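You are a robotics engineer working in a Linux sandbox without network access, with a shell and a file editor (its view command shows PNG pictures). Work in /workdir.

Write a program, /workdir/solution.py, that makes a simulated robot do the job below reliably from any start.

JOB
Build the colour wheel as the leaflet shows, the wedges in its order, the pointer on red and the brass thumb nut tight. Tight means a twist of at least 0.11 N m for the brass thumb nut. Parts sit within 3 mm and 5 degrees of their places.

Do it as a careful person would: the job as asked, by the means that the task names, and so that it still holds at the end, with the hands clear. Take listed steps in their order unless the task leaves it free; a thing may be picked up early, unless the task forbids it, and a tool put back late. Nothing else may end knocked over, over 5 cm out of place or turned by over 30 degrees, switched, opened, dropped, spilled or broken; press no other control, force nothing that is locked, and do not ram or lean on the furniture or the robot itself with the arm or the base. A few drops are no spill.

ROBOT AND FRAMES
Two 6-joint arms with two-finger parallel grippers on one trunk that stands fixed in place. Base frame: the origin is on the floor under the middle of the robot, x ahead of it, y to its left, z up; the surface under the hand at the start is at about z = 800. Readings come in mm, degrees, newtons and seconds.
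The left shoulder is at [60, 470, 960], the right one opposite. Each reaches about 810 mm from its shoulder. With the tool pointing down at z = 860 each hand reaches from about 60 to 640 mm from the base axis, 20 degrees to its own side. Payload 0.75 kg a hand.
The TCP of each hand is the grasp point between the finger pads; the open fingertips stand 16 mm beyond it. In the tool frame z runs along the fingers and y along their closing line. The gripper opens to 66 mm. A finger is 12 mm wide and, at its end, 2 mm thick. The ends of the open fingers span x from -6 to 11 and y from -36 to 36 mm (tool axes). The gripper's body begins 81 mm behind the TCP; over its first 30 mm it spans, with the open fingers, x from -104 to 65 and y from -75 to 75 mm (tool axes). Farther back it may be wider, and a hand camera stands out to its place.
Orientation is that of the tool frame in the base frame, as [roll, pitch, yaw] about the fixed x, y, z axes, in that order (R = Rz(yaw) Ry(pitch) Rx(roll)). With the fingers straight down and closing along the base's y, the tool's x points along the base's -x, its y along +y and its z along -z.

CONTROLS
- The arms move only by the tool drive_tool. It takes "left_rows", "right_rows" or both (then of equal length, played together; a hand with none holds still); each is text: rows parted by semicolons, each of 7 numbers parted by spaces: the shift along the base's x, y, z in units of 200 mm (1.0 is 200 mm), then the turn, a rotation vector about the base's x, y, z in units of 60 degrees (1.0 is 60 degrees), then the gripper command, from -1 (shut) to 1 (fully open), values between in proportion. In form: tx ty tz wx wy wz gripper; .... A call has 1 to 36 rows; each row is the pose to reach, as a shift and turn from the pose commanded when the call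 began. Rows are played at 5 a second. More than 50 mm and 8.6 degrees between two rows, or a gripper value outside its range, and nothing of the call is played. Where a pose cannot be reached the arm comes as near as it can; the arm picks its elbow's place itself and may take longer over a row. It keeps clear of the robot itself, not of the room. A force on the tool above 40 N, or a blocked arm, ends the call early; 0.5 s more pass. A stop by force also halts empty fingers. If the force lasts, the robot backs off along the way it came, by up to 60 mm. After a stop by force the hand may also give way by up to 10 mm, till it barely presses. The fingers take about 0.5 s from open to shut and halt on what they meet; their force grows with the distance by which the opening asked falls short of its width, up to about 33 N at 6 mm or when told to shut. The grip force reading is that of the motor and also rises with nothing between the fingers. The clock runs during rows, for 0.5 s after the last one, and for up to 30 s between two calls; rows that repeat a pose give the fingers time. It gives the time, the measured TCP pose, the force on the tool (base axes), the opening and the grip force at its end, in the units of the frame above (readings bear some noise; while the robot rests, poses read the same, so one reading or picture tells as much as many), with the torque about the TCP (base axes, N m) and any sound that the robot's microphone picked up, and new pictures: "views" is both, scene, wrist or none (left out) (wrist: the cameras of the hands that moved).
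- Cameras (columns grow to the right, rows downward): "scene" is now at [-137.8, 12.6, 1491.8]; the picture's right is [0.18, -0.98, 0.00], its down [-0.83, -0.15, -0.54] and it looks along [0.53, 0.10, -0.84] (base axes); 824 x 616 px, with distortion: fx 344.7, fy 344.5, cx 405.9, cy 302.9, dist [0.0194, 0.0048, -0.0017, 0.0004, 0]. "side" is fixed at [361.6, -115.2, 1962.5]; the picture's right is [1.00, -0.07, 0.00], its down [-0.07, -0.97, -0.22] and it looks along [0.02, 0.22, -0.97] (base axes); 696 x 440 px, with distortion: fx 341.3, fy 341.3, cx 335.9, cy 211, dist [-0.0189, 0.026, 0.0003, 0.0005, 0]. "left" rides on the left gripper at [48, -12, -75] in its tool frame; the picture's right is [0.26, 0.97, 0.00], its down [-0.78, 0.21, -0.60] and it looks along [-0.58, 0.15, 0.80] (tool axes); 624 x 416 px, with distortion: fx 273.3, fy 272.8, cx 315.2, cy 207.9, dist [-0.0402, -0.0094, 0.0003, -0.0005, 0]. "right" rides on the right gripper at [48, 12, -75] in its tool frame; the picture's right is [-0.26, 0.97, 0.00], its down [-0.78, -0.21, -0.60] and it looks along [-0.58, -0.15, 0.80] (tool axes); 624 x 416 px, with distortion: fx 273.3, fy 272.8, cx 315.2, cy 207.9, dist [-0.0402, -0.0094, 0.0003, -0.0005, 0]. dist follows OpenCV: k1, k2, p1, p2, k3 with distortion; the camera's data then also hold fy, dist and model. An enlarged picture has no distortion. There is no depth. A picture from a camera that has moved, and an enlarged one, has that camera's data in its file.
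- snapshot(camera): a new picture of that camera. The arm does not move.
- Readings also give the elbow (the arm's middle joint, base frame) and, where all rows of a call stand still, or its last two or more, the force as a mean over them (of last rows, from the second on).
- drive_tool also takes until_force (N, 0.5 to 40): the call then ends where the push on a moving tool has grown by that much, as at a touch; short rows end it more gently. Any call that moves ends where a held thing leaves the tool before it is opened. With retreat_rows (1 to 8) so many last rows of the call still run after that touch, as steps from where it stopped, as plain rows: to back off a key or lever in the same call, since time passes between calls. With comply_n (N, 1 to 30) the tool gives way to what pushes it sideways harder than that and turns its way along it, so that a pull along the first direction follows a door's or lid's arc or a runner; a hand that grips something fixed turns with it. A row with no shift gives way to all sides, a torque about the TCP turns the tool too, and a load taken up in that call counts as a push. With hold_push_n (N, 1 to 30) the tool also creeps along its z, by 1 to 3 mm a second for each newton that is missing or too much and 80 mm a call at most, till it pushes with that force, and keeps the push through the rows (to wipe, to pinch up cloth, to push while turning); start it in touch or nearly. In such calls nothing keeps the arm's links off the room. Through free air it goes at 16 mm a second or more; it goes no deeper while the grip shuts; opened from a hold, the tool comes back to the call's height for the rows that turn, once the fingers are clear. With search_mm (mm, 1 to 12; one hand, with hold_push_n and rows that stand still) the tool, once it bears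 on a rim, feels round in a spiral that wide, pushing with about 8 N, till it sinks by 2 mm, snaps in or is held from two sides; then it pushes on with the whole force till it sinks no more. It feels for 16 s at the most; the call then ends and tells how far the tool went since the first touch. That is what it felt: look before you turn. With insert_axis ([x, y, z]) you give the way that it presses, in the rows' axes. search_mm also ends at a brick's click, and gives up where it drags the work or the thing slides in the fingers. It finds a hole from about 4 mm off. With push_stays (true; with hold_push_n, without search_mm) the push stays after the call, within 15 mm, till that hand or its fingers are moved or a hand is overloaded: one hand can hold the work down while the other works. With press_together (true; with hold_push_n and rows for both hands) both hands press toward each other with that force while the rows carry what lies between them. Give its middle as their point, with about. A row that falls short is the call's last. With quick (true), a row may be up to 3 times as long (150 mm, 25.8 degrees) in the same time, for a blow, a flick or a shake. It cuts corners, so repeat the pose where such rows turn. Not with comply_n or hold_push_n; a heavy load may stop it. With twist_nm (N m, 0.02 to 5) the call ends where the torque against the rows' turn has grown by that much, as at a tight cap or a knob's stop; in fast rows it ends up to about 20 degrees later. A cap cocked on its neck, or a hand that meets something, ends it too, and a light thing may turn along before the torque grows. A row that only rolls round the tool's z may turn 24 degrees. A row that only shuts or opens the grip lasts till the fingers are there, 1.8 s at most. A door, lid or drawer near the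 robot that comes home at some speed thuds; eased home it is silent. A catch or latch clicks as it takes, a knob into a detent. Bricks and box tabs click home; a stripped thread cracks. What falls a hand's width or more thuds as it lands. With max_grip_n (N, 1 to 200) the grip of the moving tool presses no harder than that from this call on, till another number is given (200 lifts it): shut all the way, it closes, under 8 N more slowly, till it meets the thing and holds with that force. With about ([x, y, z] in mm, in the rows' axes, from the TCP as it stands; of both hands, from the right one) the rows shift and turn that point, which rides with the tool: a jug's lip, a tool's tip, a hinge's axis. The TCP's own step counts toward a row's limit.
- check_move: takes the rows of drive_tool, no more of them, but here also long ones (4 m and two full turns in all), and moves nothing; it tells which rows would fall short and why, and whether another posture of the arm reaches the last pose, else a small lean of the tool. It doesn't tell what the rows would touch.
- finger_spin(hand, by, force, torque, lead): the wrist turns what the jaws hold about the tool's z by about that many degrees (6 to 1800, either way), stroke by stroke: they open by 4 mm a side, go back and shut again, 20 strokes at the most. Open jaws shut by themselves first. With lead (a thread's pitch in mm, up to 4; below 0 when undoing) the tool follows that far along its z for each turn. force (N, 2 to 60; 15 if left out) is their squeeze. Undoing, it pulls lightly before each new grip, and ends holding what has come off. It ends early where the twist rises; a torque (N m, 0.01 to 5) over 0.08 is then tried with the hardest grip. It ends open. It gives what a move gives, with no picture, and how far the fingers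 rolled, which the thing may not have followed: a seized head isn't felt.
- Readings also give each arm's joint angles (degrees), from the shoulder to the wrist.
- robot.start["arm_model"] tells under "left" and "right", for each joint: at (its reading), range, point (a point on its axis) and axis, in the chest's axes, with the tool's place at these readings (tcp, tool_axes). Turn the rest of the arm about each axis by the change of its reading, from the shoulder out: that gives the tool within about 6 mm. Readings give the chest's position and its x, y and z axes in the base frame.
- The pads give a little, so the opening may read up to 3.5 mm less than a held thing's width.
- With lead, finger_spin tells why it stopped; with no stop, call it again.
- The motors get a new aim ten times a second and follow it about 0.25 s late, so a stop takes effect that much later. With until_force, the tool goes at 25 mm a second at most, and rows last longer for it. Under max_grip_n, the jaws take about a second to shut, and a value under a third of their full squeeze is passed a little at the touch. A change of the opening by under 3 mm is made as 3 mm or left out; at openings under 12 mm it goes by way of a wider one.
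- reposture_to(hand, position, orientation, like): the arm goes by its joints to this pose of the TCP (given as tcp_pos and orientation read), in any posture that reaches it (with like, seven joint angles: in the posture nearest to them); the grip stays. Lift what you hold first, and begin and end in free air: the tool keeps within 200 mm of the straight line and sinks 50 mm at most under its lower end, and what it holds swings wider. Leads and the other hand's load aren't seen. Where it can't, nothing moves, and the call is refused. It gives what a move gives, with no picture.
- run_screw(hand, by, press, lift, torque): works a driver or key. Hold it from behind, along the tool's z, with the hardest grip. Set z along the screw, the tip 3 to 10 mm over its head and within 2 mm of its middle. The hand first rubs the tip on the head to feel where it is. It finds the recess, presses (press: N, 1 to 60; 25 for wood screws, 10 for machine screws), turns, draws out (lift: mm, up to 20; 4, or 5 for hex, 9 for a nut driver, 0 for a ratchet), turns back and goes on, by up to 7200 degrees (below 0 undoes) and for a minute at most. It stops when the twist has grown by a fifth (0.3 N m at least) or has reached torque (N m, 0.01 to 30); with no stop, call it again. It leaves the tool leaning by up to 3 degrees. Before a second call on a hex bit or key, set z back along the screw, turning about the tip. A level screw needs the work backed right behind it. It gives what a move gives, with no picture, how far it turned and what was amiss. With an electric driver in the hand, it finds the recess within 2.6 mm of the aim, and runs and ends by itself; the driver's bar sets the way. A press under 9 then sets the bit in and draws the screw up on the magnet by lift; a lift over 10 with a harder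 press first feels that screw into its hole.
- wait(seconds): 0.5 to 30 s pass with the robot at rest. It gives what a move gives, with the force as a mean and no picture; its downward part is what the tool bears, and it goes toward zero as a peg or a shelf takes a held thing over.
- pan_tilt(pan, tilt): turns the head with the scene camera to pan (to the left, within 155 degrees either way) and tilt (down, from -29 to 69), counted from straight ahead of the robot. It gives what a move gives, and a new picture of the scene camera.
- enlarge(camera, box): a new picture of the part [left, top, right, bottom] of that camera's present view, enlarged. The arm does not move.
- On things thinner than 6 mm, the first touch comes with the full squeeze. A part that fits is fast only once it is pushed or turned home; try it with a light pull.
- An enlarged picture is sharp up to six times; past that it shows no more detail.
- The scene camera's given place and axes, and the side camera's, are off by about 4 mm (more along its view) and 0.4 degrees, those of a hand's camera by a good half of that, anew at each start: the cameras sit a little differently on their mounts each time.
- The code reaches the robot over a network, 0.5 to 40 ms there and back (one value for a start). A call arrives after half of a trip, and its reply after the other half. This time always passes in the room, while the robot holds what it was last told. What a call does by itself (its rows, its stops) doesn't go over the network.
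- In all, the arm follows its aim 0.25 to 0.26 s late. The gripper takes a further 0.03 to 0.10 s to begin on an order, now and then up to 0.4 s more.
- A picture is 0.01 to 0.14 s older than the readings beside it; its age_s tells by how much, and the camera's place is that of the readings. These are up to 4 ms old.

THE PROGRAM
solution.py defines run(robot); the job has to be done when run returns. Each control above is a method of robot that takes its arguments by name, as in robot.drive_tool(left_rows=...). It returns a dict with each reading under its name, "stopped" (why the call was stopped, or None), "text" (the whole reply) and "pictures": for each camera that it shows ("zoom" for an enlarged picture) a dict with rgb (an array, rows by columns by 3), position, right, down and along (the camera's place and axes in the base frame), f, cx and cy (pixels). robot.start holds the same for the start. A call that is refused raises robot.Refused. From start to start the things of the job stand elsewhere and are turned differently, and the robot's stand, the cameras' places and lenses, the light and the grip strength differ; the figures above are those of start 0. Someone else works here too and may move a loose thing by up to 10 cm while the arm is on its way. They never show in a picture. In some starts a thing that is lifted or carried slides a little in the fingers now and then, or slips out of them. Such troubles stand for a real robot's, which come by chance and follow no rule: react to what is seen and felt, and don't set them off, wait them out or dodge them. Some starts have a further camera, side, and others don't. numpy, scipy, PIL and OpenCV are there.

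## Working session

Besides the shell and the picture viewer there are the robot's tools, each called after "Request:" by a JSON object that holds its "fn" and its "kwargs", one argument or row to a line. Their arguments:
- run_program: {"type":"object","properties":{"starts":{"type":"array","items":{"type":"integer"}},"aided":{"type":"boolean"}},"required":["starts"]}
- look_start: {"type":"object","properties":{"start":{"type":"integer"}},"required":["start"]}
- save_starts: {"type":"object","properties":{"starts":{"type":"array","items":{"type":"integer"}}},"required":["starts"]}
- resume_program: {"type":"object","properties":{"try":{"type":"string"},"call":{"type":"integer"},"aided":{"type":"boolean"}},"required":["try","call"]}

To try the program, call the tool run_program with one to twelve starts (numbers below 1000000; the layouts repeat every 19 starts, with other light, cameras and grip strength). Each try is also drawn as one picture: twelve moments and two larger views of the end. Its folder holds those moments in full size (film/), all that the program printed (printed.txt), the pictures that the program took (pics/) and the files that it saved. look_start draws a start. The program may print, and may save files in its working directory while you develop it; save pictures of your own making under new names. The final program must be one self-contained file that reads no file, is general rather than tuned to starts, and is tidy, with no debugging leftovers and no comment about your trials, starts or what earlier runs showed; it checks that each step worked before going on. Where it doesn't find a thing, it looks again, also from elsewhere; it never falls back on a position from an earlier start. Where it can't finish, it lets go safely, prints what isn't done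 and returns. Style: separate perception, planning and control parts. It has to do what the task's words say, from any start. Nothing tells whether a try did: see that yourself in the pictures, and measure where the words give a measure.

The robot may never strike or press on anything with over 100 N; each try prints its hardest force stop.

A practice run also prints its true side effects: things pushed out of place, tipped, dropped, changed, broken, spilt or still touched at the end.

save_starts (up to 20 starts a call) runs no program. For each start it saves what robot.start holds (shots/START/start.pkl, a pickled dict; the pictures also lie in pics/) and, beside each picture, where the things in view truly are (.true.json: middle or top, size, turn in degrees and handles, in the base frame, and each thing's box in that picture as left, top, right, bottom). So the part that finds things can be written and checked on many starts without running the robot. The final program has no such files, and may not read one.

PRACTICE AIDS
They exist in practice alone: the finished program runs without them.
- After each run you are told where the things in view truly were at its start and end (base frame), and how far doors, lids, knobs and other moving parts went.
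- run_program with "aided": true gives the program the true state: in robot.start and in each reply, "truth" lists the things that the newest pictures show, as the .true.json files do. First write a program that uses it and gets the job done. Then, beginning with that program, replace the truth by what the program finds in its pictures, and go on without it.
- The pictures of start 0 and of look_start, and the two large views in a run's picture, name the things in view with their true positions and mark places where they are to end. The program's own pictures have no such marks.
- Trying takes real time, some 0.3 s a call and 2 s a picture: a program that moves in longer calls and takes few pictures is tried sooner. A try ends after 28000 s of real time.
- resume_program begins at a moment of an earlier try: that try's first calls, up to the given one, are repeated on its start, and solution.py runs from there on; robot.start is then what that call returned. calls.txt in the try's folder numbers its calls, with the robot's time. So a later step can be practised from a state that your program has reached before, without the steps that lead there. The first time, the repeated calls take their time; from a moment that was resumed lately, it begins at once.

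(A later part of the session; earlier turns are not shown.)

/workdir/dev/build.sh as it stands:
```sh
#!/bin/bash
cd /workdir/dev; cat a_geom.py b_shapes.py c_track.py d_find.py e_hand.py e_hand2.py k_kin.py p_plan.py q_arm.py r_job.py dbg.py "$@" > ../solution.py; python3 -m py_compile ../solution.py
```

```bash
cd /workdir/dev && ./build.sh y0.py && sed -n 330,375p r_job.py && cat y0.py z_run.py chk.py
```

```text
        if not arm.aim_known:
            arm.regain_aim()
        if not self.load:
            arm.set_gap(FULL_GAP)

    def recover(self):
        self.inspected = False
        if self.busy:
            self.get_clear()
            if self.load and not self.see_load(self.busy, search=True):
                self.shed()
        if self.ready:
            self.survey_parts(self.survey())
            if not self.load:
                self.inspect()
        self.troubled = False

    def shed(self):
        """Put down what the fingers hold, on the nearest free spot, however it lies in them."""
        arm, part = self.busy, self.load
        spot = Planner(self.scene, self.arms, part).free_spot(arm)
        tool = arm.kin.within_reach(shift(*spot[:2], BOARD_Z + TIP_Z + 14) @ turn_z(yaw_of(arm.tool @ DOWN)) @ DOWN)
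        self.travel(arm, shift(45 * UP) @ tool)
        arm.line(tool, 4.0, free=False)
        self.let_go(arm, 20, 45)

    def leave(self):
        """Let go safely and take the hands away."""
        for _ in range(3):
            try:
                if self.busy and self.troubled:
                    self.get_clear()
                if self.load:
                    self.shed()
                return self.park()
            except (Trouble, self.robot.Refused):
                self.troubled = True

    # --- picking ------------------------------------------------------------

    def close_in(self, part):
        """Bring a hand over the part and look; gives the step that takes it, or None."""
        for _ in range(3):
            step = Planner(self.scene, self.arms, part).from_rest()
            LOG("plan", part, step)
            if step.arm is None:
def run(robot):
    job=Job(Spy(robot)); finish(job)
    if LEAFLET:
        p=robot.pan_tilt(pan=0,tilt=35)['pictures']['scene']; h=View(p); x,y=job.scene.board[:2,3]
        cv2.imwrite('leaflet.jpg',job.zoom(h,np.array([x+480,y,960.]),(40,330,170)).raw['rgb'][:,:,::-1])
LEAFLET=False
def run(robot):
    job = Job(robot)
    job.build()
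    job.leave()
    undone = job.undone()
    print("Not done: " + "; ".join(undone) + "." if undone else "The colour wheel is built.")
# paste-free check is impossible: results are read from the reply; this only summarises logs
import sys,glob,re
for d in sorted(sum([glob.glob('/workdir/runs/%s_*'%r) for r in sys.argv[1:]],[])):
    L=open(d+'/log.txt').read().splitlines()
    tw=[np for np in (re.match(r'\s+twist ([-\d.]+) ([-\d.]+)',l) for l in L) if np]
    print(d[14:],'maxtwist %.2f'%max([(float(m[1])+float(m[2]))/2 for m in tw] or [0]),'wheel looks',sum(' wheel ' in l for l in L),'plans',sum('== plan' in l for l in L),[l[8:60] for l in L if 'TROUBLE' in l],L[-1])
```

Request:
{"fn": "run_program", "kwargs": {
  "starts": [77,80,99,118,96,108]
}}

```text
start 77: the program ran to its end; ended at 1007 s after 526 calls; force stops 0; side effects: none; picture: runs/029_start77/film.png
truly, at the start (base frame, mm): colour wheel base middle [516.0, -130.0, 843.0], turned -90.0 degrees; red wedge middle [590.0, -386.0, 820.0], turned 45.0 degrees; orange wedge middle [424.0, 38.0, 820.0], turned 87.0 degrees; yellow wedge middle [641.0, 124.0, 821.0], turned 107.0 degrees; green wedge middle [481.0, -295.0, 820.0], turned -15.0 degrees; teal wedge middle [576.0, 48.0, 820.0], turned -87.0 degrees; blue wedge middle [434.0, -401.0, 820.0], turned -142.0 degrees; purple wedge middle [508.0, 239.0, 820.0], turned 51.0 degrees; pink wedge middle [584.0, -287.0, 820.0], turned 15.0 degrees; grey hub middle [420.0, 212.0, 823.0], turned -179.0 degrees; white pointer middle [561.0, -540.0, 810.0], turned -104.0 degrees; brass thumb nut middle [638.0, 203.0, 812.0], turned -66.0 degrees; colour wheel work board middle [516.0, -130.0, 804.0], turned -90.0 degrees
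truly, at the end (base frame, mm): colour wheel base middle [515.0, -137.0, 843.0], turned -94.0 degrees; red wedge middle [581.0, -142.0, 835.0], turned -4.0 degrees; orange wedge middle [558.0, -188.0, 835.0], turned -49.0 degrees; yellow wedge middle [510.0, -203.0, 835.0], turned -94.0 degrees; green wedge middle [465.0, -181.0, 835.0], turned -139.0 degrees; teal wedge middle [449.0, -132.0, 835.0], turned 176.0 degrees; blue wedge middle [472.0, -87.0, 835.0], turned 131.0 degrees; purple wedge middle [520.0, -70.0, 835.0], turned 86.0 degrees; pink wedge middle [565.0, -93.0, 835.0], turned 41.0 degrees; grey hub middle [515.0, -136.0, 838.0], turned 147.0 degrees; white pointer middle [530.0, -138.0, 857.0], turned -93.0 degrees; brass thumb nut middle [515.0, -137.0, 871.0], turned -7.0 degrees
Trying again: the base is not where it was
undone []

start 80: the program ran to its end; ended at 1072 s after 575 calls; force stops 0; side effects: none; picture: runs/029_start80/film.png
truly, at the start (base frame, mm): colour wheel base middle [516.0, -30.0, 843.0], turned -90.0 degrees; red wedge middle [540.0, -448.0, 816.0], turned 34.0 degrees; orange wedge middle [437.0, 134.0, 820.0], turned -78.0 degrees; yellow wedge middle [639.0, 118.0, 821.0], turned 87.0 degrees; green wedge middle [471.0, -180.0, 820.0], turned 170.0 degrees; teal wedge middle [539.0, 129.0, 820.0], turned 0.0 degrees; blue wedge middle [421.0, -358.0, 820.0], turned 37.0 degrees; purple wedge middle [471.0, 230.0, 820.0], turned -10.0 degrees; pink wedge middle [566.0, -178.0, 820.0], turned 170.0 degrees; grey hub middle [625.0, 358.0, 823.0], turned 41.0 degrees; white pointer middle [629.0, -339.0, 814.0], turned 164.0 degrees; brass thumb nut middle [641.0, 266.0, 812.0],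 turned -64.0 degrees; colour wheel work board middle [516.0, -30.0, 804.0], turned -90.0 degrees
truly, at the end (base frame, mm): colour wheel base middle [516.0, -39.0, 843.0], turned -112.0 degrees; red wedge middle [578.0, -63.0, 835.0], turned -22.0 degrees; orange wedge middle [543.0, -101.0, 835.0], turned -67.0 degrees; yellow wedge middle [492.0, -101.0, 835.0], turned -112.0 degrees; green wedge middle [455.0, -66.0, 835.0], turned -157.0 degrees; teal wedge middle [454.0, -15.0, 835.0], turned 158.0 degrees; blue wedge middle [490.0, 21.0, 835.0], turned 113.0 degrees; purple wedge middle [541.0, 23.0, 835.0], turned 69.0 degrees; pink wedge middle [579.0, -13.0, 835.0], turned 24.0 degrees; grey hub middle [517.0, -40.0, 838.0], turned 49.0 degrees; white pointer middle [531.0, -45.0, 857.0], turned -111.0 degrees; brass thumb nut middle [516.0, -39.0, 871.0], turned 172.0 degrees
Trying again: the fingers missed the pointer
Trying again: the fingers missed the pointer
undone []

start 99: the program ran to its end; ended at 1073 s after 574 calls; force stops 0; side effects: none; picture: runs/029_start99/film.png
truly, at the start (base frame, mm): colour wheel base middle [516.0, -30.0, 843.0], turned -90.0 degrees; red wedge middle [540.0, -448.0, 816.0], turned 34.0 degrees; orange wedge middle [437.0, 134.0, 820.0], turned -78.0 degrees; yellow wedge middle [639.0, 118.0, 821.0], turned 87.0 degrees; green wedge middle [471.0, -180.0, 820.0], turned 170.0 degrees; teal wedge middle [539.0, 129.0, 820.0], turned 0.0 degrees; blue wedge middle [421.0, -358.0, 820.0], turned 37.0 degrees; purple wedge middle [471.0, 230.0, 820.0], turned -10.0 degrees; pink wedge middle [566.0, -178.0, 820.0], turned 170.0 degrees; grey hub middle [625.0, 358.0, 823.0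], turned 41.0 degrees; white pointer middle [629.0, -339.0, 814.0], turned 164.0 degrees; brass thumb nut middle [641.0, 266.0, 812.0], turned -64.0 degrees; colour wheel work board middle [516.0, -30.0, 804.0], turned -90.0 degrees
truly, at the end (base frame, mm): colour wheel base middle [508.0, -45.0, 843.0], turned -117.0 degrees; red wedge middle [567.0, -75.0, 835.0], turned -27.0 degrees; orange wedge middle [529.0, -108.0, 835.0], turned -72.0 degrees; yellow wedge middle [478.0, -104.0, 835.0], turned -117.0 degrees; green wedge middle [445.0, -66.0, 835.0], turned -162.0 degrees; teal wedge middle [448.0, -15.0, 835.0], turned 153.0 degrees; blue wedge middle [487.0, 18.0, 835.0], turned 108.0 degrees; purple wedge middle [538.0, 15.0, 835.0], turned 63.0 degrees; pink wedge middle [571.0, -24.0, 835.0], turned 18.0 degrees; grey hub middle [508.0, -45.0, 838.0], turned -44.0 degrees; white pointer middle [522.0, -53.0, 857.0], turned -117.0 degrees; brass thumb nut middle [508.0, -45.0, 871.0], turned -108.0 degrees
Trying again: the right arm stopped early: stopped in row 9 (right hand): the held thing left the tool; the commanded pose is now the measured one
A part has slipped from the fingers.
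Trying again: the pointer is not in the fingers as it should be
undone []

start 118: the program ran to its end; ended at 1073 s after 563 calls; force stops 0; side effects: none; picture: runs/029_start118/film.png
truly, at the start (base frame, mm): colour wheel base middle [516.0, -30.0, 843.0], turned -90.0 degrees; red wedge middle [540.0, -448.0, 816.0], turned 34.0 degrees; orange wedge middle [437.0, 134.0, 820.0], turned -78.0 degrees; yellow wedge middle [639.0, 118.0, 821.0], turned 87.0 degrees; green wedge middle [471.0, -180.0, 820.0], turned 170.0 degrees; teal wedge middle [539.0, 129.0, 820.0], turned 0.0 degrees; blue wedge middle [421.0, -358.0, 820.0], turned 37.0 degrees; purple wedge middle [471.0, 230.0, 820.0], turned -10.0 degrees; pink wedge middle [566.0, -178.0, 820.0], turned 170.0 degrees; grey hub middle [625.0, 358.0, 823.0], turned 41.0 degrees; white pointer middle [629.0, -339.0, 814.0], turned 164.0 degrees; brass thumb nut middle [641.0, 266.0, 812.0], turned -64.0 degrees; colour wheel work board middle [516.0, -30.0, 804.0], turned -90.0 degrees
truly, at the end (base frame, mm): colour wheel base middle [521.0, -35.0, 843.0], turned -114.0 degrees; red wedge middle [581.0, -63.0, 835.0], turned -24.0 degrees; orange wedge middle [544.0, -98.0, 835.0], turned -69.0 degrees; yellow wedge middle [494.0, -96.0, 835.0], turned -114.0 degrees; green wedge middle [459.0, -60.0, 835.0], turned -159.0 degrees; teal wedge middle [459.0, -9.0, 835.0], turned 156.0 degrees; blue wedge middle [496.0, 27.0, 835.0], turned 111.0 degrees; purple wedge middle [547.0, 26.0, 835.0], turned 66.0 degrees; pink wedge middle [583.0, -12.0, 835.0], turned 21.0 degrees; grey hub middle [521.0, -36.0, 838.0], turned 77.0 degrees; white pointer middle [535.0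, -42.0, 857.0], turned -114.0 degrees; brass thumb nut middle [521.0, -35.0, 871.0], turned -116.0 degrees
Trying again: the pointer is not in the fingers as it should be
undone []

start 96: the program ran to its end; ended at 1104 s after 587 calls; force stops 0; side effects: none; picture: runs/029_start96/film.png
truly, at the start (base frame, mm): colour wheel base middle [516.0, -130.0, 843.0], turned -90.0 degrees; red wedge middle [590.0, -386.0, 820.0], turned 45.0 degrees; orange wedge middle [424.0, 38.0, 820.0], turned 87.0 degrees; yellow wedge middle [641.0, 124.0, 821.0], turned 107.0 degrees; green wedge middle [481.0, -295.0, 820.0], turned -14.0 degrees; teal wedge middle [576.0, 48.0, 820.0], turned -87.0 degrees; blue wedge middle [434.0, -401.0, 820.0], turned -142.0 degrees; purple wedge middle [508.0, 239.0, 820.0], turned 51.0 degrees; pink wedge middle [584.0, -287.0, 820.0], turned 15.0 degrees; grey hub middle [420.0, 212.0, 823.0], turned -179.0 degrees; white pointer middle [561.0, -540.0, 810.0], turned -104.0 degrees; brass thumb nut middle [638.0, 203.0, 812.0], turned -66.0 degrees; colour wheel work board middle [516.0, -130.0, 804.0], turned -90.0 degrees
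truly, at the end (base frame, mm): colour wheel base middle [513.0, -133.0, 843.0], turned -93.0 degrees; red wedge middle [579.0, -137.0, 835.0], turned -3.0 degrees; orange wedge middle [558.0, -183.0, 835.0], turned -48.0 degrees; yellow wedge middle [510.0, -200.0, 835.0], turned -93.0 degrees; green wedge middle [463.0, -178.0, 835.0], turned -138.0 degrees; teal wedge middle [447.0, -130.0, 835.0], turned 177.0 degrees; blue wedge middle [469.0, -83.0, 835.0], turned 132.0 degrees; purple wedge middle [517.0, -66.0, 835.0], turned 87.0 degrees; pink wedge middle [563.0, -89.0, 835.0], turned 42.0 degrees; grey hub middle [513.0, -133.0, 838.0], turned -105.0 degrees; white pointer middle [529.0, -133.0, 857.0], turned -93.0 degrees; brass thumb nut middle [513.0, -133.0, 871.0], turned -131.0 degrees
Trying again: the right arm stopped early: stopped in row 7 (right hand): the held thing left the tool; the commanded pose is now the measured one
A part has slipped from the fingers.
Trying again: the right arm stopped early: stopped in row 10 (right hand): the held thing left the tool; the commanded pose is now the measured one
A part has slipped from the fingers.
Trying again: the right arm stopped early: stopped in row 13 (right hand): the held thing left the tool; the commanded pose is now the measured one
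Trying again: the nut is no longer where it was
undone []

start 108: the program ran to its end; ended at 1436 s after 793 calls; force stops 0; side effects: none; picture: runs/029_start108/film.png
truly, at the start (base frame, mm): colour wheel base middle [516.0, -30.0, 843.0], turned -90.0 degrees; red wedge middle [646.0, -192.0, 818.0], turned -154.0 degrees; orange wedge middle [423.0, 160.0, 820.0], turned 13.0 degrees; yellow wedge middle [568.0, 230.0, 820.0], turned -10.0 degrees; green wedge middle [471.0, -180.0, 820.0], turned 170.0 degrees; teal wedge middle [643.0, 123.0, 821.0], turned 90.0 degrees; blue wedge middle [471.0, -325.0, 820.0], turned 86.0 degrees; purple wedge middle [500.0, 218.0, 820.0], turned -177.0 degrees; pink wedge middle [566.0, -178.0, 820.0], turned 170.0 degrees; grey hub middle [487.0, 311.0, 823.0], turned -18.0 degrees; white pointer middle [549.0, -402.0, 814.0], turned 6.0 degrees; brass thumb nut middle [639.0, 282.0, 814.0], turned -72.0 degrees; colour wheel work board middle [516.0, -30.0, 804.0], turned -90.0 degrees
truly, at the end (base frame, mm): colour wheel base middle [518.0, -39.0, 843.0], turned -108.0 degrees; red wedge middle [581.0, -59.0, 835.0], turned -18.0 degrees; orange wedge middle [548.0, -98.0, 835.0], turned -63.0 degrees; yellow wedge middle [498.0, -102.0, 835.0], turned -108.0 degrees; green wedge middle [459.0, -69.0, 835.0], turned -153.0 degrees; teal wedge middle [455.0, -19.0, 835.0], turned 162.0 degrees; blue wedge middle [487.0, 20.0, 835.0], turned 117.0 degrees; purple wedge middle [538.0, 25.0, 835.0], turned 72.0 degrees; pink wedge middle [577.0, -9.0, 835.0], turned 27.0 degrees; grey hub middle [518.0, -39.0, 838.0], turned 56.0 degrees; white pointer middle [533.0, -44.0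, 857.0], turned -109.0 degrees; brass thumb nut middle [518.0, -39.0, 871.0], turned -120.0 degrees
Trying again: the right arm stopped early: stopped in row 5 (right hand): the held thing left the tool; the commanded pose is now the measured one
Trying again: the right arm stopped early: stopped in row 6 (right hand): the held thing left the tool; the commanded pose is now the measured one
Trying again: the right arm stopped early: right hand out of reach, approached as far as the arm can
A part has slipped from the fingers.
Trying again: the left arm stopped early: stopped in row 7 (left hand): the held thing left the tool; the commanded pose is now the measured one
A part has slipped from the fingers.
Trying again: the right arm stopped early: stopped in row 2 (right hand): the held thing left the tool; the commanded pose is now the measured one
A part has slipped from the fingers.
Trying again: the pink wedge did not go into its pocket
Trying again: the pink wedge did not go into its pocket
Trying again: the pink wedge did not go into its pocket
Trying again: the nut is no longer where it was
Trying again: the nut is no longer where it was
undone []
```

```bash
cd /workdir/dev; python3 chk.py 029; cd ../runs/029_start99; cut -c1-170 log.txt | grep -v -e '^survey' -e neighbour -e '^board' -e TRUE | tail -150
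```

```text
029_start108 maxtwist 0.31 wheel looks 20 plans 47 ['the right arm stopped early: stopped in row 5 (right', 'the right arm stopped early: stopped in row 6 (right', 'the right arm stopped early: right hand out of reach', 'the left arm stopped early: stopped in row 7 (left h', 'the right arm stopped early: stopped in row 2 (right', 'the pink wedge did not go into its pocket', 'the pink wedge did not go into its pocket', 'the pink wedge did not go into its pocket', 'the nut is no longer where it was', 'the nut is no longer where it was'] END undone [] cpu 121
029_start118 maxtwist 0.26 wheel looks 7 plans 37 ['the pointer is not in the fingers as it should be'] END undone [] cpu 73
029_start77 maxtwist 0.38 wheel looks 5 plans 34 ['the base is not where it was'] END undone [] cpu 50
029_start80 maxtwist 0.28 wheel looks 23 plans 34 ['the fingers missed the pointer', 'the fingers missed the pointer'] END undone [] cpu 104
029_start96 maxtwist 0.36 wheel looks 14 plans 43 ['the right arm stopped early: stopped in row 7 (right', 'the right arm stopped early: stopped in row 10 (righ', 'the right arm stopped early: stopped in row 13 (righ', 'the nut is no longer where it was'] END undone [] cpu 93
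029_start99 maxtwist 0.27 wheel looks 9 plans 36 ['the right arm stopped early: stopped in row 9 (right', 'the pointer is not in the fingers as it should be'] END undone [] cpu 75
118 part hub 0.91/0.91 [630.  361.1 822.8] tilt 1.3 [-2.5  3.   5.9] [-1.1  1.8  0. ]
119 part hub 0.99/0.99 [629.4 361.8 823.2] tilt 1.4 [-0.6  0.7  0.4] [-0.9 -2.3  0. ]
   at [ 0.9 -0.   1.2] [ 0.2 -0.6  0.1] F [-11.6, 3.2, 3.0]
   shut 49.0 50.0 25.1
120 held 0.94/0.94 36 [ 0.4  0.4 14.9] [-0.8  0.4  0.7] [0.  1.4 0. ] gap 49.0
CHECKPOINT 337 place t 660.0 cpu 39
== plan hub left 2.1  seat
121 tray l 0.81 167 [-2.2  0.5  0.1] [0.2 0.4 0.1] t 666.0
122 held 0.91/0.91 35 [ 0.5  0.  14.2] [ 0.  -0.4 -0.7] [ 0.4 -0.   0.2] gap 49.0
123 tray l 0.85 195 [-1.5 -0.7 -0.7] [ 0.  -0.1 -0.3] t 674.0
   at [ 4.4 -4.5 13.4] [-1.5 -2.6 -0.1] F [20.3, -22.8, 0.8]
124 held 0.95/0.95 37 [ 0.5 -0.  14.4] [ 0.  -0.   0.2] [0.5 0.4 0.3] gap 49.0
125 tray l 0.81 201 [-0.5 -0.2 -0.1] [-0.1  0.2  0.1] t 681.7
   at [ 0.4  0.3 -0.4] [-0.6 -0.1  0.1] F [6.1, -6.1, 3.4]
   at [-0.8  1.2 -6.6] [-0.  -0.1 -0.1] F [-1.9, 3.5, 2.6]
   at [ 1.7 -1.7  7.7] [-0.7 -1.1  0.1] F [2.0, -1.3, 9.5]
   at [-0.6  1.2 -6.9] [0.3 0.1 0.1] F [-10.1, 11.2, -0.5]
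   at [-0.7  2.1 -6.7] [0.3 0.5 0.1] F [-12.2, 14.1, 0.4]
   at [ 0.1  0.9 -4.3] [0.1 0.1 0.2] F [3.7, -1.1, 5.5]
   at [-0.6  1.1 -6.1] [ 0.1 -0.1  0. ] F [2.1, -1.0, 6.0]
   at [-0.6  0.9  1.4] [ 0.1 -0.2 -0. ] F [-12.9, 16.8, 5.4]
126 tray l 0.77 284 [ 0.5 -0.1 -0.4] [0.2 0.4 0.1] t 702.6
127 SEAT hub 1.00/1.00 off 0.5 [-0.5  0.3  2.2] [-0.3  0.2 16.5]
CHECKPOINT 363 <lambda> t 702.6 cpu 41
== plan pointer right 6.9 take lean 12 gap 26 spot [ 439.3 -366.3  814. ] tilt 0
128 part pointer 0.59/0.39 [ 635.5 -335.5  811.4] tilt 26.3 [ 14.3 -18.9  -9.1] [0.4 1.1 5.4]
129 part pointer 0.87/0.87 [ 634.8 -334.   814.5] tilt 25.7 [-0.7  1.4  3.1] [-2.1 -0.7 -5.2]
   at [-0.3  0.1 -2.1] [-0.1 -0.1  0.3] F [2.2, -0.6, 3.0]
   shut 8.4 8.5 24.9
130 held 0.00/0.49 7 [-41.3   0.   25.8] [-1.4  0.   0.3] [-0.1  0.4 -0.2] gap 8.4
TROUBLE the pointer is not in the fingers as it should be
CHECKPOINT 373 recover t 726.7 cpu 44
131 held 0.02/0.57 9 [-40.8   0.   25.6] [-0.9  0.   0.2] [ 0.1  1.  -0.2] gap 8.4
132 wheel 0.76 496 [502.2 -58.8 812.3] yaw -16.6
133 wheel 0.76 501 [502.3 -58.7 812.2] yaw -16.6
134 SEAT red 0.96/0.96 off 0.3 [-0.7 -0.1  0.6] [-0.1  0.3 -0. ]
135 SEAT orange 1.00/1.00 off 0.8 [-0.2 -0.4  0.7] [ 0.8 -0.1  0.8]
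136 SEAT yellow 0.98/0.98 off 0.8 [-0.   0.2  0.3] [ 0.8 -0.2  0.1]
137 SEAT green 0.93/0.93 off 0.9 [ 0.3 -0.1 -0.2] [ 1.3 -0.9 -0.9]
138 SEAT teal 0.88/0.88 off 0.9 [ 0.9 -0.1  0.7] [-0.7 -0.5  0.8]
139 SEAT blue 0.96/0.96 off 0.5 [-0.3 -1.  -1.1] [-0.4 -0.5  0.3]
140 SEAT purple 0.97/0.97 off 1.2 [ 0.9 -0.4  0. ] [-0.9  1.  -0.4]
141 SEAT pink 0.97/0.97 off 1.1 [-0.4 -0.2  0.3] [-1.3  0.4 -0.6]
142 SEAT hub 0.69/0.88 off 0.4 [-1.  -0.6  1.3] [-0.2 -1.4 16.6]
CHECKPOINT 388 <lambda> t 745.5 cpu 52
== plan pointer right 0.9 take lean 10 gap 36 seat
143 part pointer 0.88/0.88 [ 589.7 -321.   818.5] tilt 3.6 [ 7.4 -9.5  5.4] [-1.1 -1.3 -0.4]
144 part pointer 0.92/0.92 [ 589.4 -320.2  818.3] tilt 4.9 [-0.3  0.8 -0.2] [-3.2  2.5 -0.1]
   at [-0.3  1.6 -1.2] [ 0.2 -0.1  0.2] F [17.8, 9.5, 11.1]
   shut 17.1 18.0 24.8
145 held 0.95/0.95 47 [28.1 -0.6 16.5] [ 1.9 -0.6 -0.8] [-0.8  2.9 -1.3] gap 17.1
CHECKPOINT 399 place t 771.7 cpu 53
== plan pointer right 0.5  seat
146 tray r 0.77 193 [ 0.2 -4.6 -1.1] [-0.1  0.2 -0.5] t 775.7
147 held 0.87/0.87 45 [28.  -0.5 16.2] [-0.1  0.1 -0.4] [-0.2 -1.4 -0. ] gap 17.1
148 tray r 0.67 169 [-1.6  2.1  1.5] [ 0.3 -2.2 -0.5] t 782.3
   at [ 0.5 -0.1  1.4] [ 0.  -0.1  0.1] F [12.5, 13.3, -1.4]
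149 held 0.87/0.87 45 [28.  -0.5 16.1] [ 0.1  0.  -0.1] [-0.1 -0.1  0. ] gap 17.1
150 tray r 0.69 128 [-0.2  2.   0.5] [-1.  -0.3  0.7] t 785.1
   at [-0.2 -0.2 -0.5] [ 0.2 -0.2  0. ] F [-14.6, -18.7, -3.2]
   at [-1.  -0.8 -3. ] [-0.3  0.  -0.1] F [3.0, 3.5, 4.5]
   at [ 0.7 -0.2 -0.3] [-0.  -0.2  0. ] F [3.5, 5.5, 8.8]
   at [1.  0.1 1.6] [ 0.2 -0.2 -0.3] F [3.1, 3.9, 11.1]
151 tray r 0.68 222 [0.1 0.2 0.2] [ 0.1  0.  -0.3] t 796.8
152 SEAT pointer 0.90/0.90 off 1.1 [ 0.  -0.6  2. ] [-0.7  0.6 -0.9]
CHECKPOINT 413 <lambda> t 796.8 cpu 57
== plan nut left 5.4 take lean 14 gap 46 spot [439.2  53.4 820. ] tilt 0
153 part nut 0.87/0.85 [648.5 273.3 816.4] tilt 3.5 [ 4.5  3.2 -1.7] [-1.4  0.9 -0. ]
154 part nut 0.86/0.82 [648.  273.5 815.8] tilt 3.4 [-0.5  0.2 -0.6] [0.1 0.1 0. ]
   at [-4.   1.  -5.2] [ 0.   1.7 -0.1] F [14.2, -4.6, -3.0]
   shut 27.0 28.0 25.3
155 held 0.88/0.86 47 [-2.2  0.3  4.4] [-4.6  0.3 -5.2] [-2.7 -1.4  0.5] gap 27.0
CHECKPOINT 425 place t 823.0 cpu 59
== plan nut left 3.9  spot [439.2  53.4 820. ] tilt 0
CHECKPOINT 430 <lambda> t 835.5 cpu 59
== plan nut right 3.1 take lean 17 gap 46 seat
156 part nut 0.85/0.82 [441.3  50.6 819.5] tilt 1.8 [ 2.  -2.8 -0.5] [ 0.9  1.7 45. ]
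157 part nut 0.84/0.80 [441.6  49.5 818.7] tilt 2.3 [ 0.3 -1.1 -0.8] [ 1.   0.5 45. ]
   at [-0.1  0.7  0.6] [ 0.3 -0.   0.2] F [-10.7, -15.5, 1.8]
   shut 27.8 28.0 25.1
158 held 0.48/0.47 32 [ 4.7 -0.2  9.6] [ 2.2 -0.2 -0.4] [-2.9  0.3  0.8] gap 27.8
CHECKPOINT 440 place t 859.5 cpu 61
== plan nut right 0.8  seat
159 held 0.83/0.77 50 [ 4.5 -0.1  9.3] [-0.2  0.1 -0.2] [ 1.6  0.7 -0.5] gap 27.0
160 tray r 0.62 214 [-3.7 -2.9 -3.3] [0.1 3.  0.4] t 863.1
   at [ 0.2 -0.2 -0.9] [-0.1  0.   0.2] F [-8.2, -7.0, -1.1]
161 held 0.84/0.80 49 [ 4.7 -0.1  9.1] [ 0.2  0.  -0.3] [ 0.3  0.4 -0.1] gap 27.0
162 tray r 0.65 228 [-0.7 -0.8 -0.5] [-1.4 -1.  -1. ] t 866.5
   at [0.5 0.2 0.4] [ 0.2 -0.5  0.1] F [-13.8, -11.6, -3.0]
   at [ 0.7 -0.9  2.2] [ 0.3  0.  -0.5] F [15.7, 13.1, 12.4]
CHECKPOINT 456 tighten t 884.9 cpu 63
163 tray r 0.70 312 [1.9 1.  2.9] [ 1.3 -0.9 -0.4] t 895.2
164 tray r 0.70 316 [-0.1  0.2  0. ] [ 0.  -0.1 -0. ] t 897.0
165 SEAT nut 0.91/0.91 off 0.2 [ 0.2 -0.   9. ] [-0.  -0.1 16.6]
   at [0.3 0.6 0.9] [ 0.1 -0.1 -0.3] F [-2.9, -2.0, -5.9]
   nut start q6 -155 lean 6.3 Tw 0.00 Fz 10.7 gap 26.4 [502.8 -59.  897.1]
   nut end q6 155 lean 6.1 Tw -0.04 Fz 0.8 gap 26.7 [502.1 -58.6 897. ]
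166 tray r 0.67 296 [-0.4 -0.1 -0.1] [0.1 0.3 0.5] t 915.6
167 SEAT nut 0.90/0.90 off 0.6 [ 0.2 -0.5  8. ] [-0.1  0.  16.1]
   at [ 0.4  0.8 -0.8] [ 0.2 -0.  -0.2] F [7.8, 6.5, 5.0]
   nut start q6 -155 lean 5.1 Tw 0.04 Fz 9.2 gap 27.3 [500.5 -59.8 889.7]
   nut end q6 155 lean 3.9 Tw -0.07 Fz 0.4 gap 26.7 [500.6 -64.8 886.2]
168 tray r 0.64 258 [-0.7 -4.1 -0.1] [-0.1  0.3 -2.7] t 937.3
169 SEAT nut 0.82/0.82 off 0.4 [ 0.1 -0.3  7. ] [-0.  -0.  18.8]
   at [ 0.3 -0.4  2. ] [-0.2 -0.1 -0.2] F [17.0, 16.6, 1.5]
   nut start q6 -155 lean 4.0 Tw 0.00 Fz 0.2 gap 27.3 [499.5 -63.7 891.6]
   nut end q6 155 lean 3.0 Tw -0.03 Fz 3.6 gap 26.7 [501.1 -69.4 888.3]
170 tray r 0.58 260 [ 0.1 -5.3 -0.7] [-0.2  0.4 -3.7] t 959.1
171 SEAT nut 0.82/0.82 off 0.3 [0.2 0.2 5.8] [-0.1  0.1 22.5]
   at [ 0.2  0.6 -0.3] [ 0.2 -0.2 -0. ] F [20.6, 21.0, 1.7]
   nut start q6 -155 lean 3.5 Tw 0.03 Fz 10.3 gap 27.3 [500.7 -68.3 890. ]
   nut end q6 154 lean 3.2 Tw -0.00 Fz -0.7 gap 26.7 [501.3 -68.9 888.1]
172 tray r 0.62 280 [-0.2 -0.6 -0.5] [-0.   0.2 -1.3] t 977.3
173 SEAT nut 0.83/0.83 off 0.3 [0.4 0.1 4.7] [-0.2  0.  23.8]
   at [ 0.6 -0.5 -0.1] [ 0.  -0.1 -0.1] F [18.0, 17.4, 2.7]
   nut start q6 -155 lean 3.3 Tw 0.02 Fz 4.8 gap 27.3 [500.6 -69.2 889.8]
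   nut end q6 155 lean 3.3 Tw -0.03 Fz -0.4 gap 26.7 [501.6 -69.6 887.5]
174 tray r 0.60 272 [-0.3 -1.7 -0.4] [-0.   0.1 -1. ] t 993.8
175 SEAT nut 0.83/0.83 off 0.2 [0.3 0.1 4. ] [ 0.   0.1 24.8]
   at [ 0.6 -0.6 -0.8] [-0.1  0.3 -0.1] F [-19.2, -18.1, -3.1]
   nut start q6 -155 lean 2.0 Tw 0.04 Fz 9.7 gap 27.3 [500.4 -70.9 886.2]
   nut end q6 155 lean 2.2 Tw -0.04 Fz 7.7 gap 26.4 [501.5 -70.3 884.9]
176 tray r 0.57 255 [ 0.1 -0.2 -0.3] [-0.   0.3  0.8] t 1011.4
177 SEAT nut 0.81/0.81 off 0.5 [ 0.4 -0.3  2.6] [-0.  -0.3 24. ]
   at [-0.5  0.2 -0.9] [ 0.1  0.1 -0.1] F [9.5, 8.0, -3.7]
   nut start q6 -155 lean 1.9 Tw 0.00 Fz 3.8 gap 27.3 [498.8 -71.4 888.4]
   STOP 537 drive_tool stopped in row 14 (right hand): the torque grew by the amount asked; the commanded pose is now the measured one
   nut end q6 77 lean 1.6 Tw 0.07 Fz 2.9 gap 27.0 [497.6 -71.1 886. ]
178 tray r 0.69 363 [-0.5 -1.3 -1. ] [ 0.1 -0.  -1.3] t 1027.8
179 SEAT nut 0.85/0.81 off 0.4 [-0.4 -0.3  2. ] [ 0.1  0.2 25.3]
   at [-0.5  0.2  0.2] [-0.1 -0.  -0. ] F [6.4, 5.8, 4.8]
   twist 0.107 0.128 lag 0.68 Fz 2.6 gap 26.4 [500.9 -70.6 888.6]
   twist 0.191 0.177 lag 0.94 Fz 8.2 gap 26.4 [501.  -70.6 888.5]
   twist 0.266 0.277 lag 1.09 Fz 11.5 gap 26.4 [501.2 -70.9 888.4]
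180 tray r 0.74 352 [-1.   1.3 -0.5] [0.6 0.7 0.4] t 1052.1
   at [0.5 0.3 2.4] [ 0.2 -0.2  0.1] F [1.1, 3.2, 3.3]
   at [ 1.  -7.  -2.6] [-0.9  0.7 -0.3] F [-24.0, -26.2, -1.3]
CHECKPOINT 571 inspect t 1066.3 cpu 73
181 wheel 0.74 585 [523.8 -45.6 807.7] yaw -26.9
182 SEAT red 0.87/0.94 off 0.8 [-0.5 -0.2  0.3] [0.7 1.  0.8]
183 SEAT orange 0.99/0.99 off 0.7 [-0.4 -1.1  1. ] [0.9 0.1 0.5]
184 SEAT yellow 0.58/0.99 off 0.6 [ 0.1 -0.   0.4] [ 0.6 -0.1 -0. ]
185 SEAT green 0.86/0.86 off 1.7 [1.1 0.3 1. ] [ 1.6 -0.7 -1.4]
186 SEAT teal 0.87/0.87 off 0.4 [ 0.1  0.1 -0.1] [-0.4 -0.6  0.3]
187 SEAT blue 0.78/0.97 off 0.8 [ 0.  -0.3  0.1] [-0.6 -0.8  0.3]
188 SEAT purple 0.99/0.99 off 0.8 [0.3 0.5 0.7] [-0.7  0.1 -0.4]
189 SEAT pink 0.90/0.96 off 0.7 [-0.1  0.2  0.3] [-0.3  0.7 -0.7]
190 SEAT pointer 0.56/0.69 off 1.2 [ 0.1 -1.   0. ] [ 0.2 -0.9 -1.1]
191 SEAT nut 0.84/0.83 off 0.3 [-2.5 -1.3  4. ] [ 0.2 -0.3 26.9]
END undone [] cpu 75
```

```bash
cd /workdir/dev; cat q_arm.py dbg.py
```

```text
# =============================================================================
# Control: one arm
# =============================================================================

class Trouble(Exception):
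    """A step did not go as planned."""


class Arm:
    """Moves one soft arm accurately, and looks through its camera."""

    LEAST_STEP = np.array([0.03, 0.03, 0.06, 0.10, 0.10, 0.15])
    SCATTER = np.array([0.07, 0.10, 0.15, 0.12, 0.12, 0.12])

    def __init__(self, robot, name):
        self.robot, self.name = robot, name
        self.kin = Kinematics(robot.start["arm_model"][name],
                              np.array(robot.start["chest position"]))
        self.side = np.sign(self.kin.shoulder[1])
        self.note(robot.start)
        self.lens = View(robot.start["pictures"][name])
        self.mount = self.given_mount = inverse(self.read) @ self.lens.pose
        self.grip = 1.0
        self.lag_trim = np.zeros((2, 6))
        self.lose_aim()

    def note(self, reply):
        turned = Rotation.from_euler("xyz", reply[self.name + "_orientation"], degrees=True)
        self.read = make_pose(turned.as_matrix(), reply[self.name + "_tcp_pos"])
        self.gap = reply[self.name + "_finger_gap"]
        self.reply = reply

    @property
    def tool(self):
        return self.kin.truly(self.read)

    def look(self, around=None, radius=0.0):
        """A picture of the hand's camera; enlarged around a point, if one is given."""
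        if around is None:
            picture = self.robot.snapshot(camera=self.name)["pictures"][self.name]
        else:
            points = around + radius * np.vstack([np.eye(3), -np.eye(3)])
            box = self.lens.box(apply(self.lens.pose @ inverse(self.tool @ self.mount), points))
            picture = self.robot.enlarge(camera=self.name, box=box)["pictures"]["zoom"]
        view = View(picture)
        self.read = view.pose @ inverse(self.given_mount)
        self.place(view)
        return view

    def place(self, view):
        """Put a picture just taken where the camera is believed to be."""
        view.pose = self.tool @ self.mount
        view.covers = [(FINGER, pose) for pose in finger_poses(self.tool, self.gap)]

    def lag(self, angles):
        """How far each joint's aim has to be ahead of it, going backward and going forward."""
        _, shoulder, elbow = np.radians(angles[:3])
        reach = self.kin.upper * np.sin(shoulder) + self.kin.fore * np.sin(shoulder + elbow)
        return self.lag_trim + [[-0.13, -0.15 - 0.005 * reach, -0.8, -0.18, -0.22, -0.17],
                                [0.13, 0.4 - 0.0014 * reach, 0.1, 0.18, 0.18, 0.17]]

    def lose_aim(self):
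        angles = self.kin.solve(self.read)
        self.aim, self.aim_known = self.kin.forward(angles + self.lag(angles).mean(axis=0)), False

    def regain_aim(self):
        """Give the motors an absolute aim, since rows only ever count from the last one."""
        self.lose_aim()
        euler = Rotation.from_matrix(self.aim[:3, :3]).as_euler("xyz", degrees=True)
        self.note(self.robot.reposture_to(hand=self.name, position=self.aim[:3, 3].tolist(),
                                          orientation=euler.tolist()))
        self.aim_known = True

    def play(self, aims, turn_limit=8.4, **options):
        """Send aims as rows, in as many calls as they need."""
        rows, last = [], self.aim
        for aim in aims:
            move, rotvec = difference(aim, last)
            count = int(max(np.linalg.norm(move) / 48, np.linalg.norm(rotvec) / turn_limit)) + 1
            rows += [blend(last, aim, (i + 1) / count) for i in range(count)]
            last = aim
        for first in range(0, len(rows), 36):
            batch = rows[first:first + 36]
            text = ";".join(" ".join(f"{v:.6f}" for v in (*move / 200, *rotvec / 60, self.grip))
                            for move, rotvec in (difference(row, self.aim) for row in batch))
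            self.note(self.robot.drive_tool(**{self.name + "_rows": text}, **options))
            self.aim = batch[-1]
            short = [key for key in self.reply if "out of reach" in key]
            if self.reply["stopped"] or short:
                self.aim, self.aim_known = self.read, False
                raise Trouble(f"the {self.name} arm stopped early: {self.reply['stopped'] or short[0]}")

    def steer(self, targets, free=True):
        """Take the joints through these angles, each aimed ahead by its friction and its load."""
        start, aim = self.kin.solve(self.read), self.kin.solve(self.aim)
        at, way, aims, joints = start, np.full(6, -1), [], np.arange(6)
        for angles in targets:
            moves = np.abs(angles - at) > self.LEAST_STEP
            way = np.where(moves, angles > at, way)
            lag = self.lag(angles)[way, joints]
            if not aims:
                aims.append(np.where(moves, aim + 0.85 * (at + lag - aim), aim))
            at, aim = np.where(moves, angles, at), np.where(moves, angles + lag, aim)
            aims.append(aim)
        self.play([self.kin.forward(angles) for angles in aims + [aim]])
        if free and self.aim_known:
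            miss = np.clip(at - self.kin.solve(self.read), -0.5, 0.5)
            self.lag_trim[way, joints] += 0.4 * miss * (way >= 0)
            self.lag_trim = np.clip(self.lag_trim, -6 * self.SCATTER, 6 * self.SCATTER)

    def follow(self, path, speed, free=True):
        """Go along a path of poses at up to so many millimetres a row, easing in and out."""
        path = [self.tool, *path]
        spans = [max(np.linalg.norm(move), 4.5 * np.linalg.norm(rotvec), 1e-6)
                 for move, rotvec in map(difference, path[1:], path)]
        marks, done, poses = np.r_[0, np.cumsum(spans)], 0.0, []
        while done < marks[-1]:
            left = marks[-1] - done
            done = min(done + min(speed, 3.0 + done, 1.2 + 0.55 * left), marks[-1])
            i = min(np.searchsorted(marks, done, side="right"), len(spans)) - 1
            poses.append(blend(path[i], path[i + 1], (done - marks[i]) / spans[i]))
        self.steer(self.kin.posture(np.array(poses)), free)

    def line(self, goal, speed=8.0, free=True):
        self.follow([goal], speed, free)

    def settle(self, goal, tolerance=0.7, tries=5, weights=(1.0, 1.0, 0.45, 0.7, 0.7, 1.1)):
        """Work the tool onto the goal with the fewest joints, since each moves only in jerks."""
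        weights = np.array(weights)
        for _ in range(tries):
            error = weights * np.concatenate(difference(goal, self.tool))
            if np.linalg.norm(error) < 1.3 * tolerance and np.linalg.norm(error[:2]) < tolerance:
                return
            angles = self.kin.solve(self.read)
            slopes = weights[:, None] * np.column_stack([np.concatenate(difference(
                self.kin.truly(self.kin.forward(angles + 0.1 * unit_step)), self.tool)) / 0.1
                for unit_step in np.eye(6)])
            noise = np.square(slopes * self.SCATTER).sum(axis=0)
            choices = []
            for used in np.array(list(itertools.product((0, 1), repeat=6))[1:]):
                step = np.linalg.solve((slopes * used).T @ (slopes * used) + 0.02 * np.eye(6),
                                       (slopes * used).T @ error)
                step *= np.abs(step) > self.LEAST_STEP
                if step.any():
                    choices.append((np.sum((error - slopes @ step) ** 2) + noise @ (step != 0), step))
            if not choices:
                return
            self.steer([angles + min(choices, key=lambda choice: choice[0])[1]])

    def bear(self, push):
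        """Without moving, aim the shoulder so many mm beyond where the tool would start to sink."""
        angles = self.kin.solve(self.read)
        lag = self.lag(angles)
        aim = angles + lag.mean(axis=0)
        reach = np.linalg.norm((self.read[:3, 3] - self.kin.shoulder)[:2])
        aim[1] = angles[1] + lag[1, 1] + np.degrees(push / reach)
        self.play([self.kin.forward(aim)])

    def set_gap(self, gap):
        self.grip = float(np.clip(2 * gap / FULL_GAP - 1, -1, 1))
        self.play([self.aim] * 2)

    def shut(self, force=200):
        self.grip = -1.0
        self.play([self.aim] * 2, max_grip_n=force)

    def rise(self, height):
        self.line(self.kin.within_reach(shift(height * UP) @ self.tool, 9.0))

    def roll(self, angle, step, **options):
        """Turn the wrist alone, so many degrees a row."""
        count = int(abs(angle) / step) + 1
        self.play([self.aim @ turn_z(angle * (i + 1) / count) for i in range(count)], 23.5, **options)

    def roll_to(self, wrist):
        self.roll(wrist - self.kin.solve(self.aim)[5], 23)

    def wind(self, angle, twist):
        """Roll until the twist has grown by so much; tells whether it has."""
        try:
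            self.roll(angle, 20, twist_nm=twist)
        except Trouble:
            if "torque" not in str(self.reply["stopped"]):
                raise
            return True
        return False

    def twist(self):
        """The torque with which the wrist, at rest, presses clockwise."""
        readings = []
        for _ in range(2):
            self.play([self.aim] * 2)
            readings.append(-self.read[:3, 2] @ self.reply[self.name + "_torque"])
        LOG("twist", self, readings)
        return np.mean(readings)


import pickle,time,traceback
np.set_printoptions(precision=1,suppress=True,linewidth=220)
_N=[0]; _TXT=open('log.txt','w'); _CLOCK=[0]
def say(*a):
    print(*a,file=_TXT,flush=True)
def tname(part): return {'hub':'grey hub','pointer':'white pointer','nut':'brass thumb nut'}.get(part.name,part.name+' wedge')
def _save(tag,view,models,extra=None):
    _N[0]+=1; n='d%03d_%s'%(_N[0],tag); im=np.ascontiguousarray(view.raw['rgb'][:,:,::-1]).copy()
    for v,m,T,col in models:
        for _,e,px,nr in m.visible(v,T):
            for u in px: cv2.circle(im,tuple(u.round().astype(int)),1,col,-1)
    cv2.imwrite(n+'.jpg',im)
    p=dict(view.raw); p['rgb']=cv2.imencode('.png',p['rgb'])[1]
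    pickle.dump(dict(pic=p,pose=view.pose,covers=[c[1] for c in view.covers],**(extra or {})),open(n+'.pkl','wb')); return _N[0]
_vi=View.__init__
def _init(s,p): _vi(s,p); s.raw=p
View.__init__=_init
def D(a,b): d,w=difference(a,b); return '%s %s'%(d,w)
def LOG(kind,*a):
    if kind=='survey': part,m,f=a; say('survey',part.name,'%.2f'%m,f and f.pose[:3,3],f and '%.0f'%tilt_of(f.pose))
    if kind=='plan':
        part,s=a; say('== plan',part.name,s.arm and s.arm.name,'%.1f'%s.cost,'take lean %.0f gap %.0f'%(lean_of(s.take),s.gap) if s.take is not None else '','spot %s tilt %.0f'%(s.spot[:3,3],tilt_of(s.spot)) if s.spot is not None else 'seat')
    if kind=='tray':
        j,arm,v,f,cov=a; n=_save('tray',v,[(v,j.scene.wheel(cov),f.pose,(0,255,0))],dict(tray=j.scene.tray,fit=f.pose,tool=arm.tool,on={p.name:p.on_tray for p in j.scene.parts},load=j.load and j.load.name,held=j.held)); say(n,'tray',arm.name[0],'%.2f %d'%(f.support,f.count),D(f.pose,j.scene.tray),'t',arm.reply['clock'])
    if kind=='part':
        arm,v,p,m,f=a; n=_save(p.name,v,[(v,model_of(p),f.pose,(0,255,0))],dict(name=p.name,prior=p.pose,fit=f.pose)); say(n,'part',p.name,'%.2f/%.2f'%(m,f.support),f.pose[:3,3],'tilt %.1f'%tilt_of(f.pose),D(f.pose,p.pose))
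    if kind=='held':
        j,arm,v,m,f=a; n=_save('held_'+j.load.name,v,[(v,model_of(j.load),arm.tool@f.pose,(255,255,0))],dict(name=j.load.name,tool=arm.tool,prior=j.held,fit=f.pose)); say(n,'held','%.2f/%.2f %d'%(m,f.support,f.count),f.pose[:3,3],D(f.pose,j.held),'gap',arm.gap)
    if kind=='at': arm,T=a; say('   at',D(arm.tool,T),'F',arm.reply[arm.name+'_ft_force'])
    if kind=='shut': arm,w=a; say('   shut',arm.gap,w,arm.reply[arm.name+'_grip_force'])
    if kind=='snap':
        j,arm,tag=a; v=arm.look(); cov=[(j.load.solid,arm.tool@j.held)]; f=track_tray(v,j.scene,cov); m,h=track_held(v,j.load,arm.tool,j.held,False)
        rel=inverse(f.pose@j.load.seat)@arm.tool@h.pose
        n=_save(tag,v,[(v,j.scene.wheel(cov),f.pose,(0,255,0)),(v,model_of(j.load),arm.tool@h.pose,(255,255,0))],dict(name=j.load.name,tray=f.pose,tool=arm.tool,held=h.pose,on={p.name:p.on_tray for p in j.scene.parts})); say(n,tag,'rel',D(rel,np.eye(4)),'traymove',(f.pose-j.scene.tray)[:3,3],'%.2f %.2f'%(f.support,m),'F',arm.reply[arm.name+'_ft_force'])
    if kind=='seat':
        v,sc,p,tray,cov,m,f,off=a; n=_save('seat_'+p.name,v,[(v,model_of(p,cov),f.pose,(0,255,0))],dict(name=p.name,tray=tray,fit=f.pose,on={p.name:p.on_tray for p in sc.parts})); say(n,'SEAT',p.name,'%.2f/%.2f'%(m,f.support),'off %.1f'%off,D(inverse(tray@p.seat)@f.pose,np.eye(4)))
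    if kind=='wheel':
        j,v,f=a; n=_save('wheel',v,[(v,j.scene.wheel(),f.pose,(0,255,0))],dict(fit=f.pose,on={p.name:p.on_tray for p in j.scene.parts})); say(n,'wheel %.2f %d'%(f.support,f.count),f.pose[:3,3],'yaw %.1f'%yaw_of(f.pose))
    if kind=='sighting':
        v,p,m,f=a; n=_save('sight_'+p.name,v,[(v,model_of(p),f.pose,(0,255,0))] if f else [],dict(name=p.name)); say(n,'sighting',p.name,'%.2f'%m,f and f.pose[:3,3],f and '%.0f'%tilt_of(f.pose))
    if kind=='pic':
        arm,tag=a; say(_save(tag,arm.look(),[]),tag)
    if kind=='step':
        j,s=a; checkpoint(j,s.__name__)
    if kind=='trouble': say('TROUBLE',a[0])
    if kind=='twist':
        arm,r=a; say('   twist %.3f %.3f'%tuple(r),'lag %.2f'%(arm.kin.solve(arm.aim)-arm.kin.solve(arm.read))[5],'Fz',arm.reply[arm.name+'_ft_force'][2],'gap',arm.gap,arm.tool[:3,3])
    if kind=='nut':
        arm,tag=a; r=arm.reply; h=arm.name; say('   nut',tag,'q6 %.0f lean %.1f Tw %.2f Fz %.1f gap %.1f'%(arm.kin.solve(arm.read)[5],lean_of(arm.tool),arm.read[:3,2]@r[h+'_torque'],r[h+'_ft_force'][2],arm.gap),arm.tool[:3,3])
    if kind in('twist','nut') and 'truth' in a[0].robot.start:
        arm=a[0]; r=arm.robot.snapshot(camera=arm.name); T={t['name'].split()[-1]:t for t in r.get('truth',[])}
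        if 'nut' in T and 'base' in T: say('      TRUE q6 %.1f nut-base %.0f z %.0f base'%(arm.kin.solve(arm.read)[5],wrap(T['nut']['yaw']-T['base']['yaw']),T['nut']['centre'][2]),T['base']['centre'][:2],T['base']['yaw'],'ptr',T.get('pointer',{}).get('yaw'))
    if kind=='say': say(*a)
CAP=[1100]
class Spy:
    def __init__(s,robot,n=0): s._r=robot; s.n=n; s.start=robot.start; s.Refused=robot.Refused
    def __getattr__(s,name):
        f=getattr(s._r,name)
        def g(**k):
            if s.n>CAP[0]: raise RuntimeError('call cap')
            r=f(**k); s.n+=1
            for key in r:
                if 'sound' in key or 'heard' in key: say('   SOUND',s.n,name,r[key])
            if r.get('stopped'): say('   STOP',s.n,name,r['stopped'])
            return r
        return g
def checkpoint(job,tag=''):
    st=dict(more=[dict(takes=p.takes,set_downs=p.set_downs) for p in job.scene.parts],parts=[(p.pose,p.on_tray) for p in job.scene.parts],tray=job.scene.tray,board=job.scene.board,busy=job.busy and job.busy.name,load=job.load and job.load.name,held=job.held,cal=[a.name for a in job.calibrated],
      extra={k:v for k,v in job.__dict__.items() if k not in('robot','scene','arms','busy','load','held','calibrated','hub','pointer','nut')},
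      arms=[{**{k:v for k,v in a.__dict__.items() if k not in('robot','kin','lens','reply')},'kin':a.kin.__dict__,'lens':{**a.lens.raw,'rgb':a.lens.raw['rgb'].shape},'reply':{k:v for k,v in a.reply.items() if k!='pictures'}} for a in job.arms])
    pickle.dump(st,open('ck_%d.pkl'%job.robot.n,'wb')); say('CHECKPOINT',job.robot.n,tag,'t',max(a.reply['clock'] for a in job.arms),'cpu %.0f'%time.process_time())
def restore(robot,run,n):
    import glob
    st=pickle.load(open(glob.glob('/workdir/runs/%s/ck_%d.pkl'%(run,n))[0],'rb')); job=Job.__new__(Job); job.robot=Spy(robot,n); job.scene=Scene(); job.arms=[]
    for p,(a,b) in zip(job.scene.parts,st['parts']): p.pose,p.on_tray=a,b
    [p.__dict__.update(x) for p,x in zip(job.scene.parts,st.get('more',[]))]; job.scene.tray,job.scene.board=st['tray'],st['board']; job.__dict__.update(st['extra']); job.hub,job.pointer,job.nut=job.scene.parts[-3:]
    for d in st['arms']:
        a=Arm.__new__(Arm); k=Kinematics.__new__(Kinematics); k.__dict__.update(d['kin']); a.__dict__.update(d); a.kin=k; a.lens=View({**d['lens'],'rgb':np.zeros(d['lens']['rgb'],np.uint8)}); a.robot=job.robot; job.arms.append(a)
    job.calibrated=[a for a in job.arms if a.name in st['cal']]
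    job.busy={a.name:a for a in job.arms}.get(st['busy']); job.load={p.name:p for p in job.scene.parts}.get(st['load']); job.held=st['held']; return job
def finish(job):
    try: job.build()
    except Exception: say(traceback.format_exc()); print('CRASH'); job.troubled=True
    job.leave(); print('undone',job.undone()); say('END undone',job.undone(),'cpu %.0f'%time.process_time())
```

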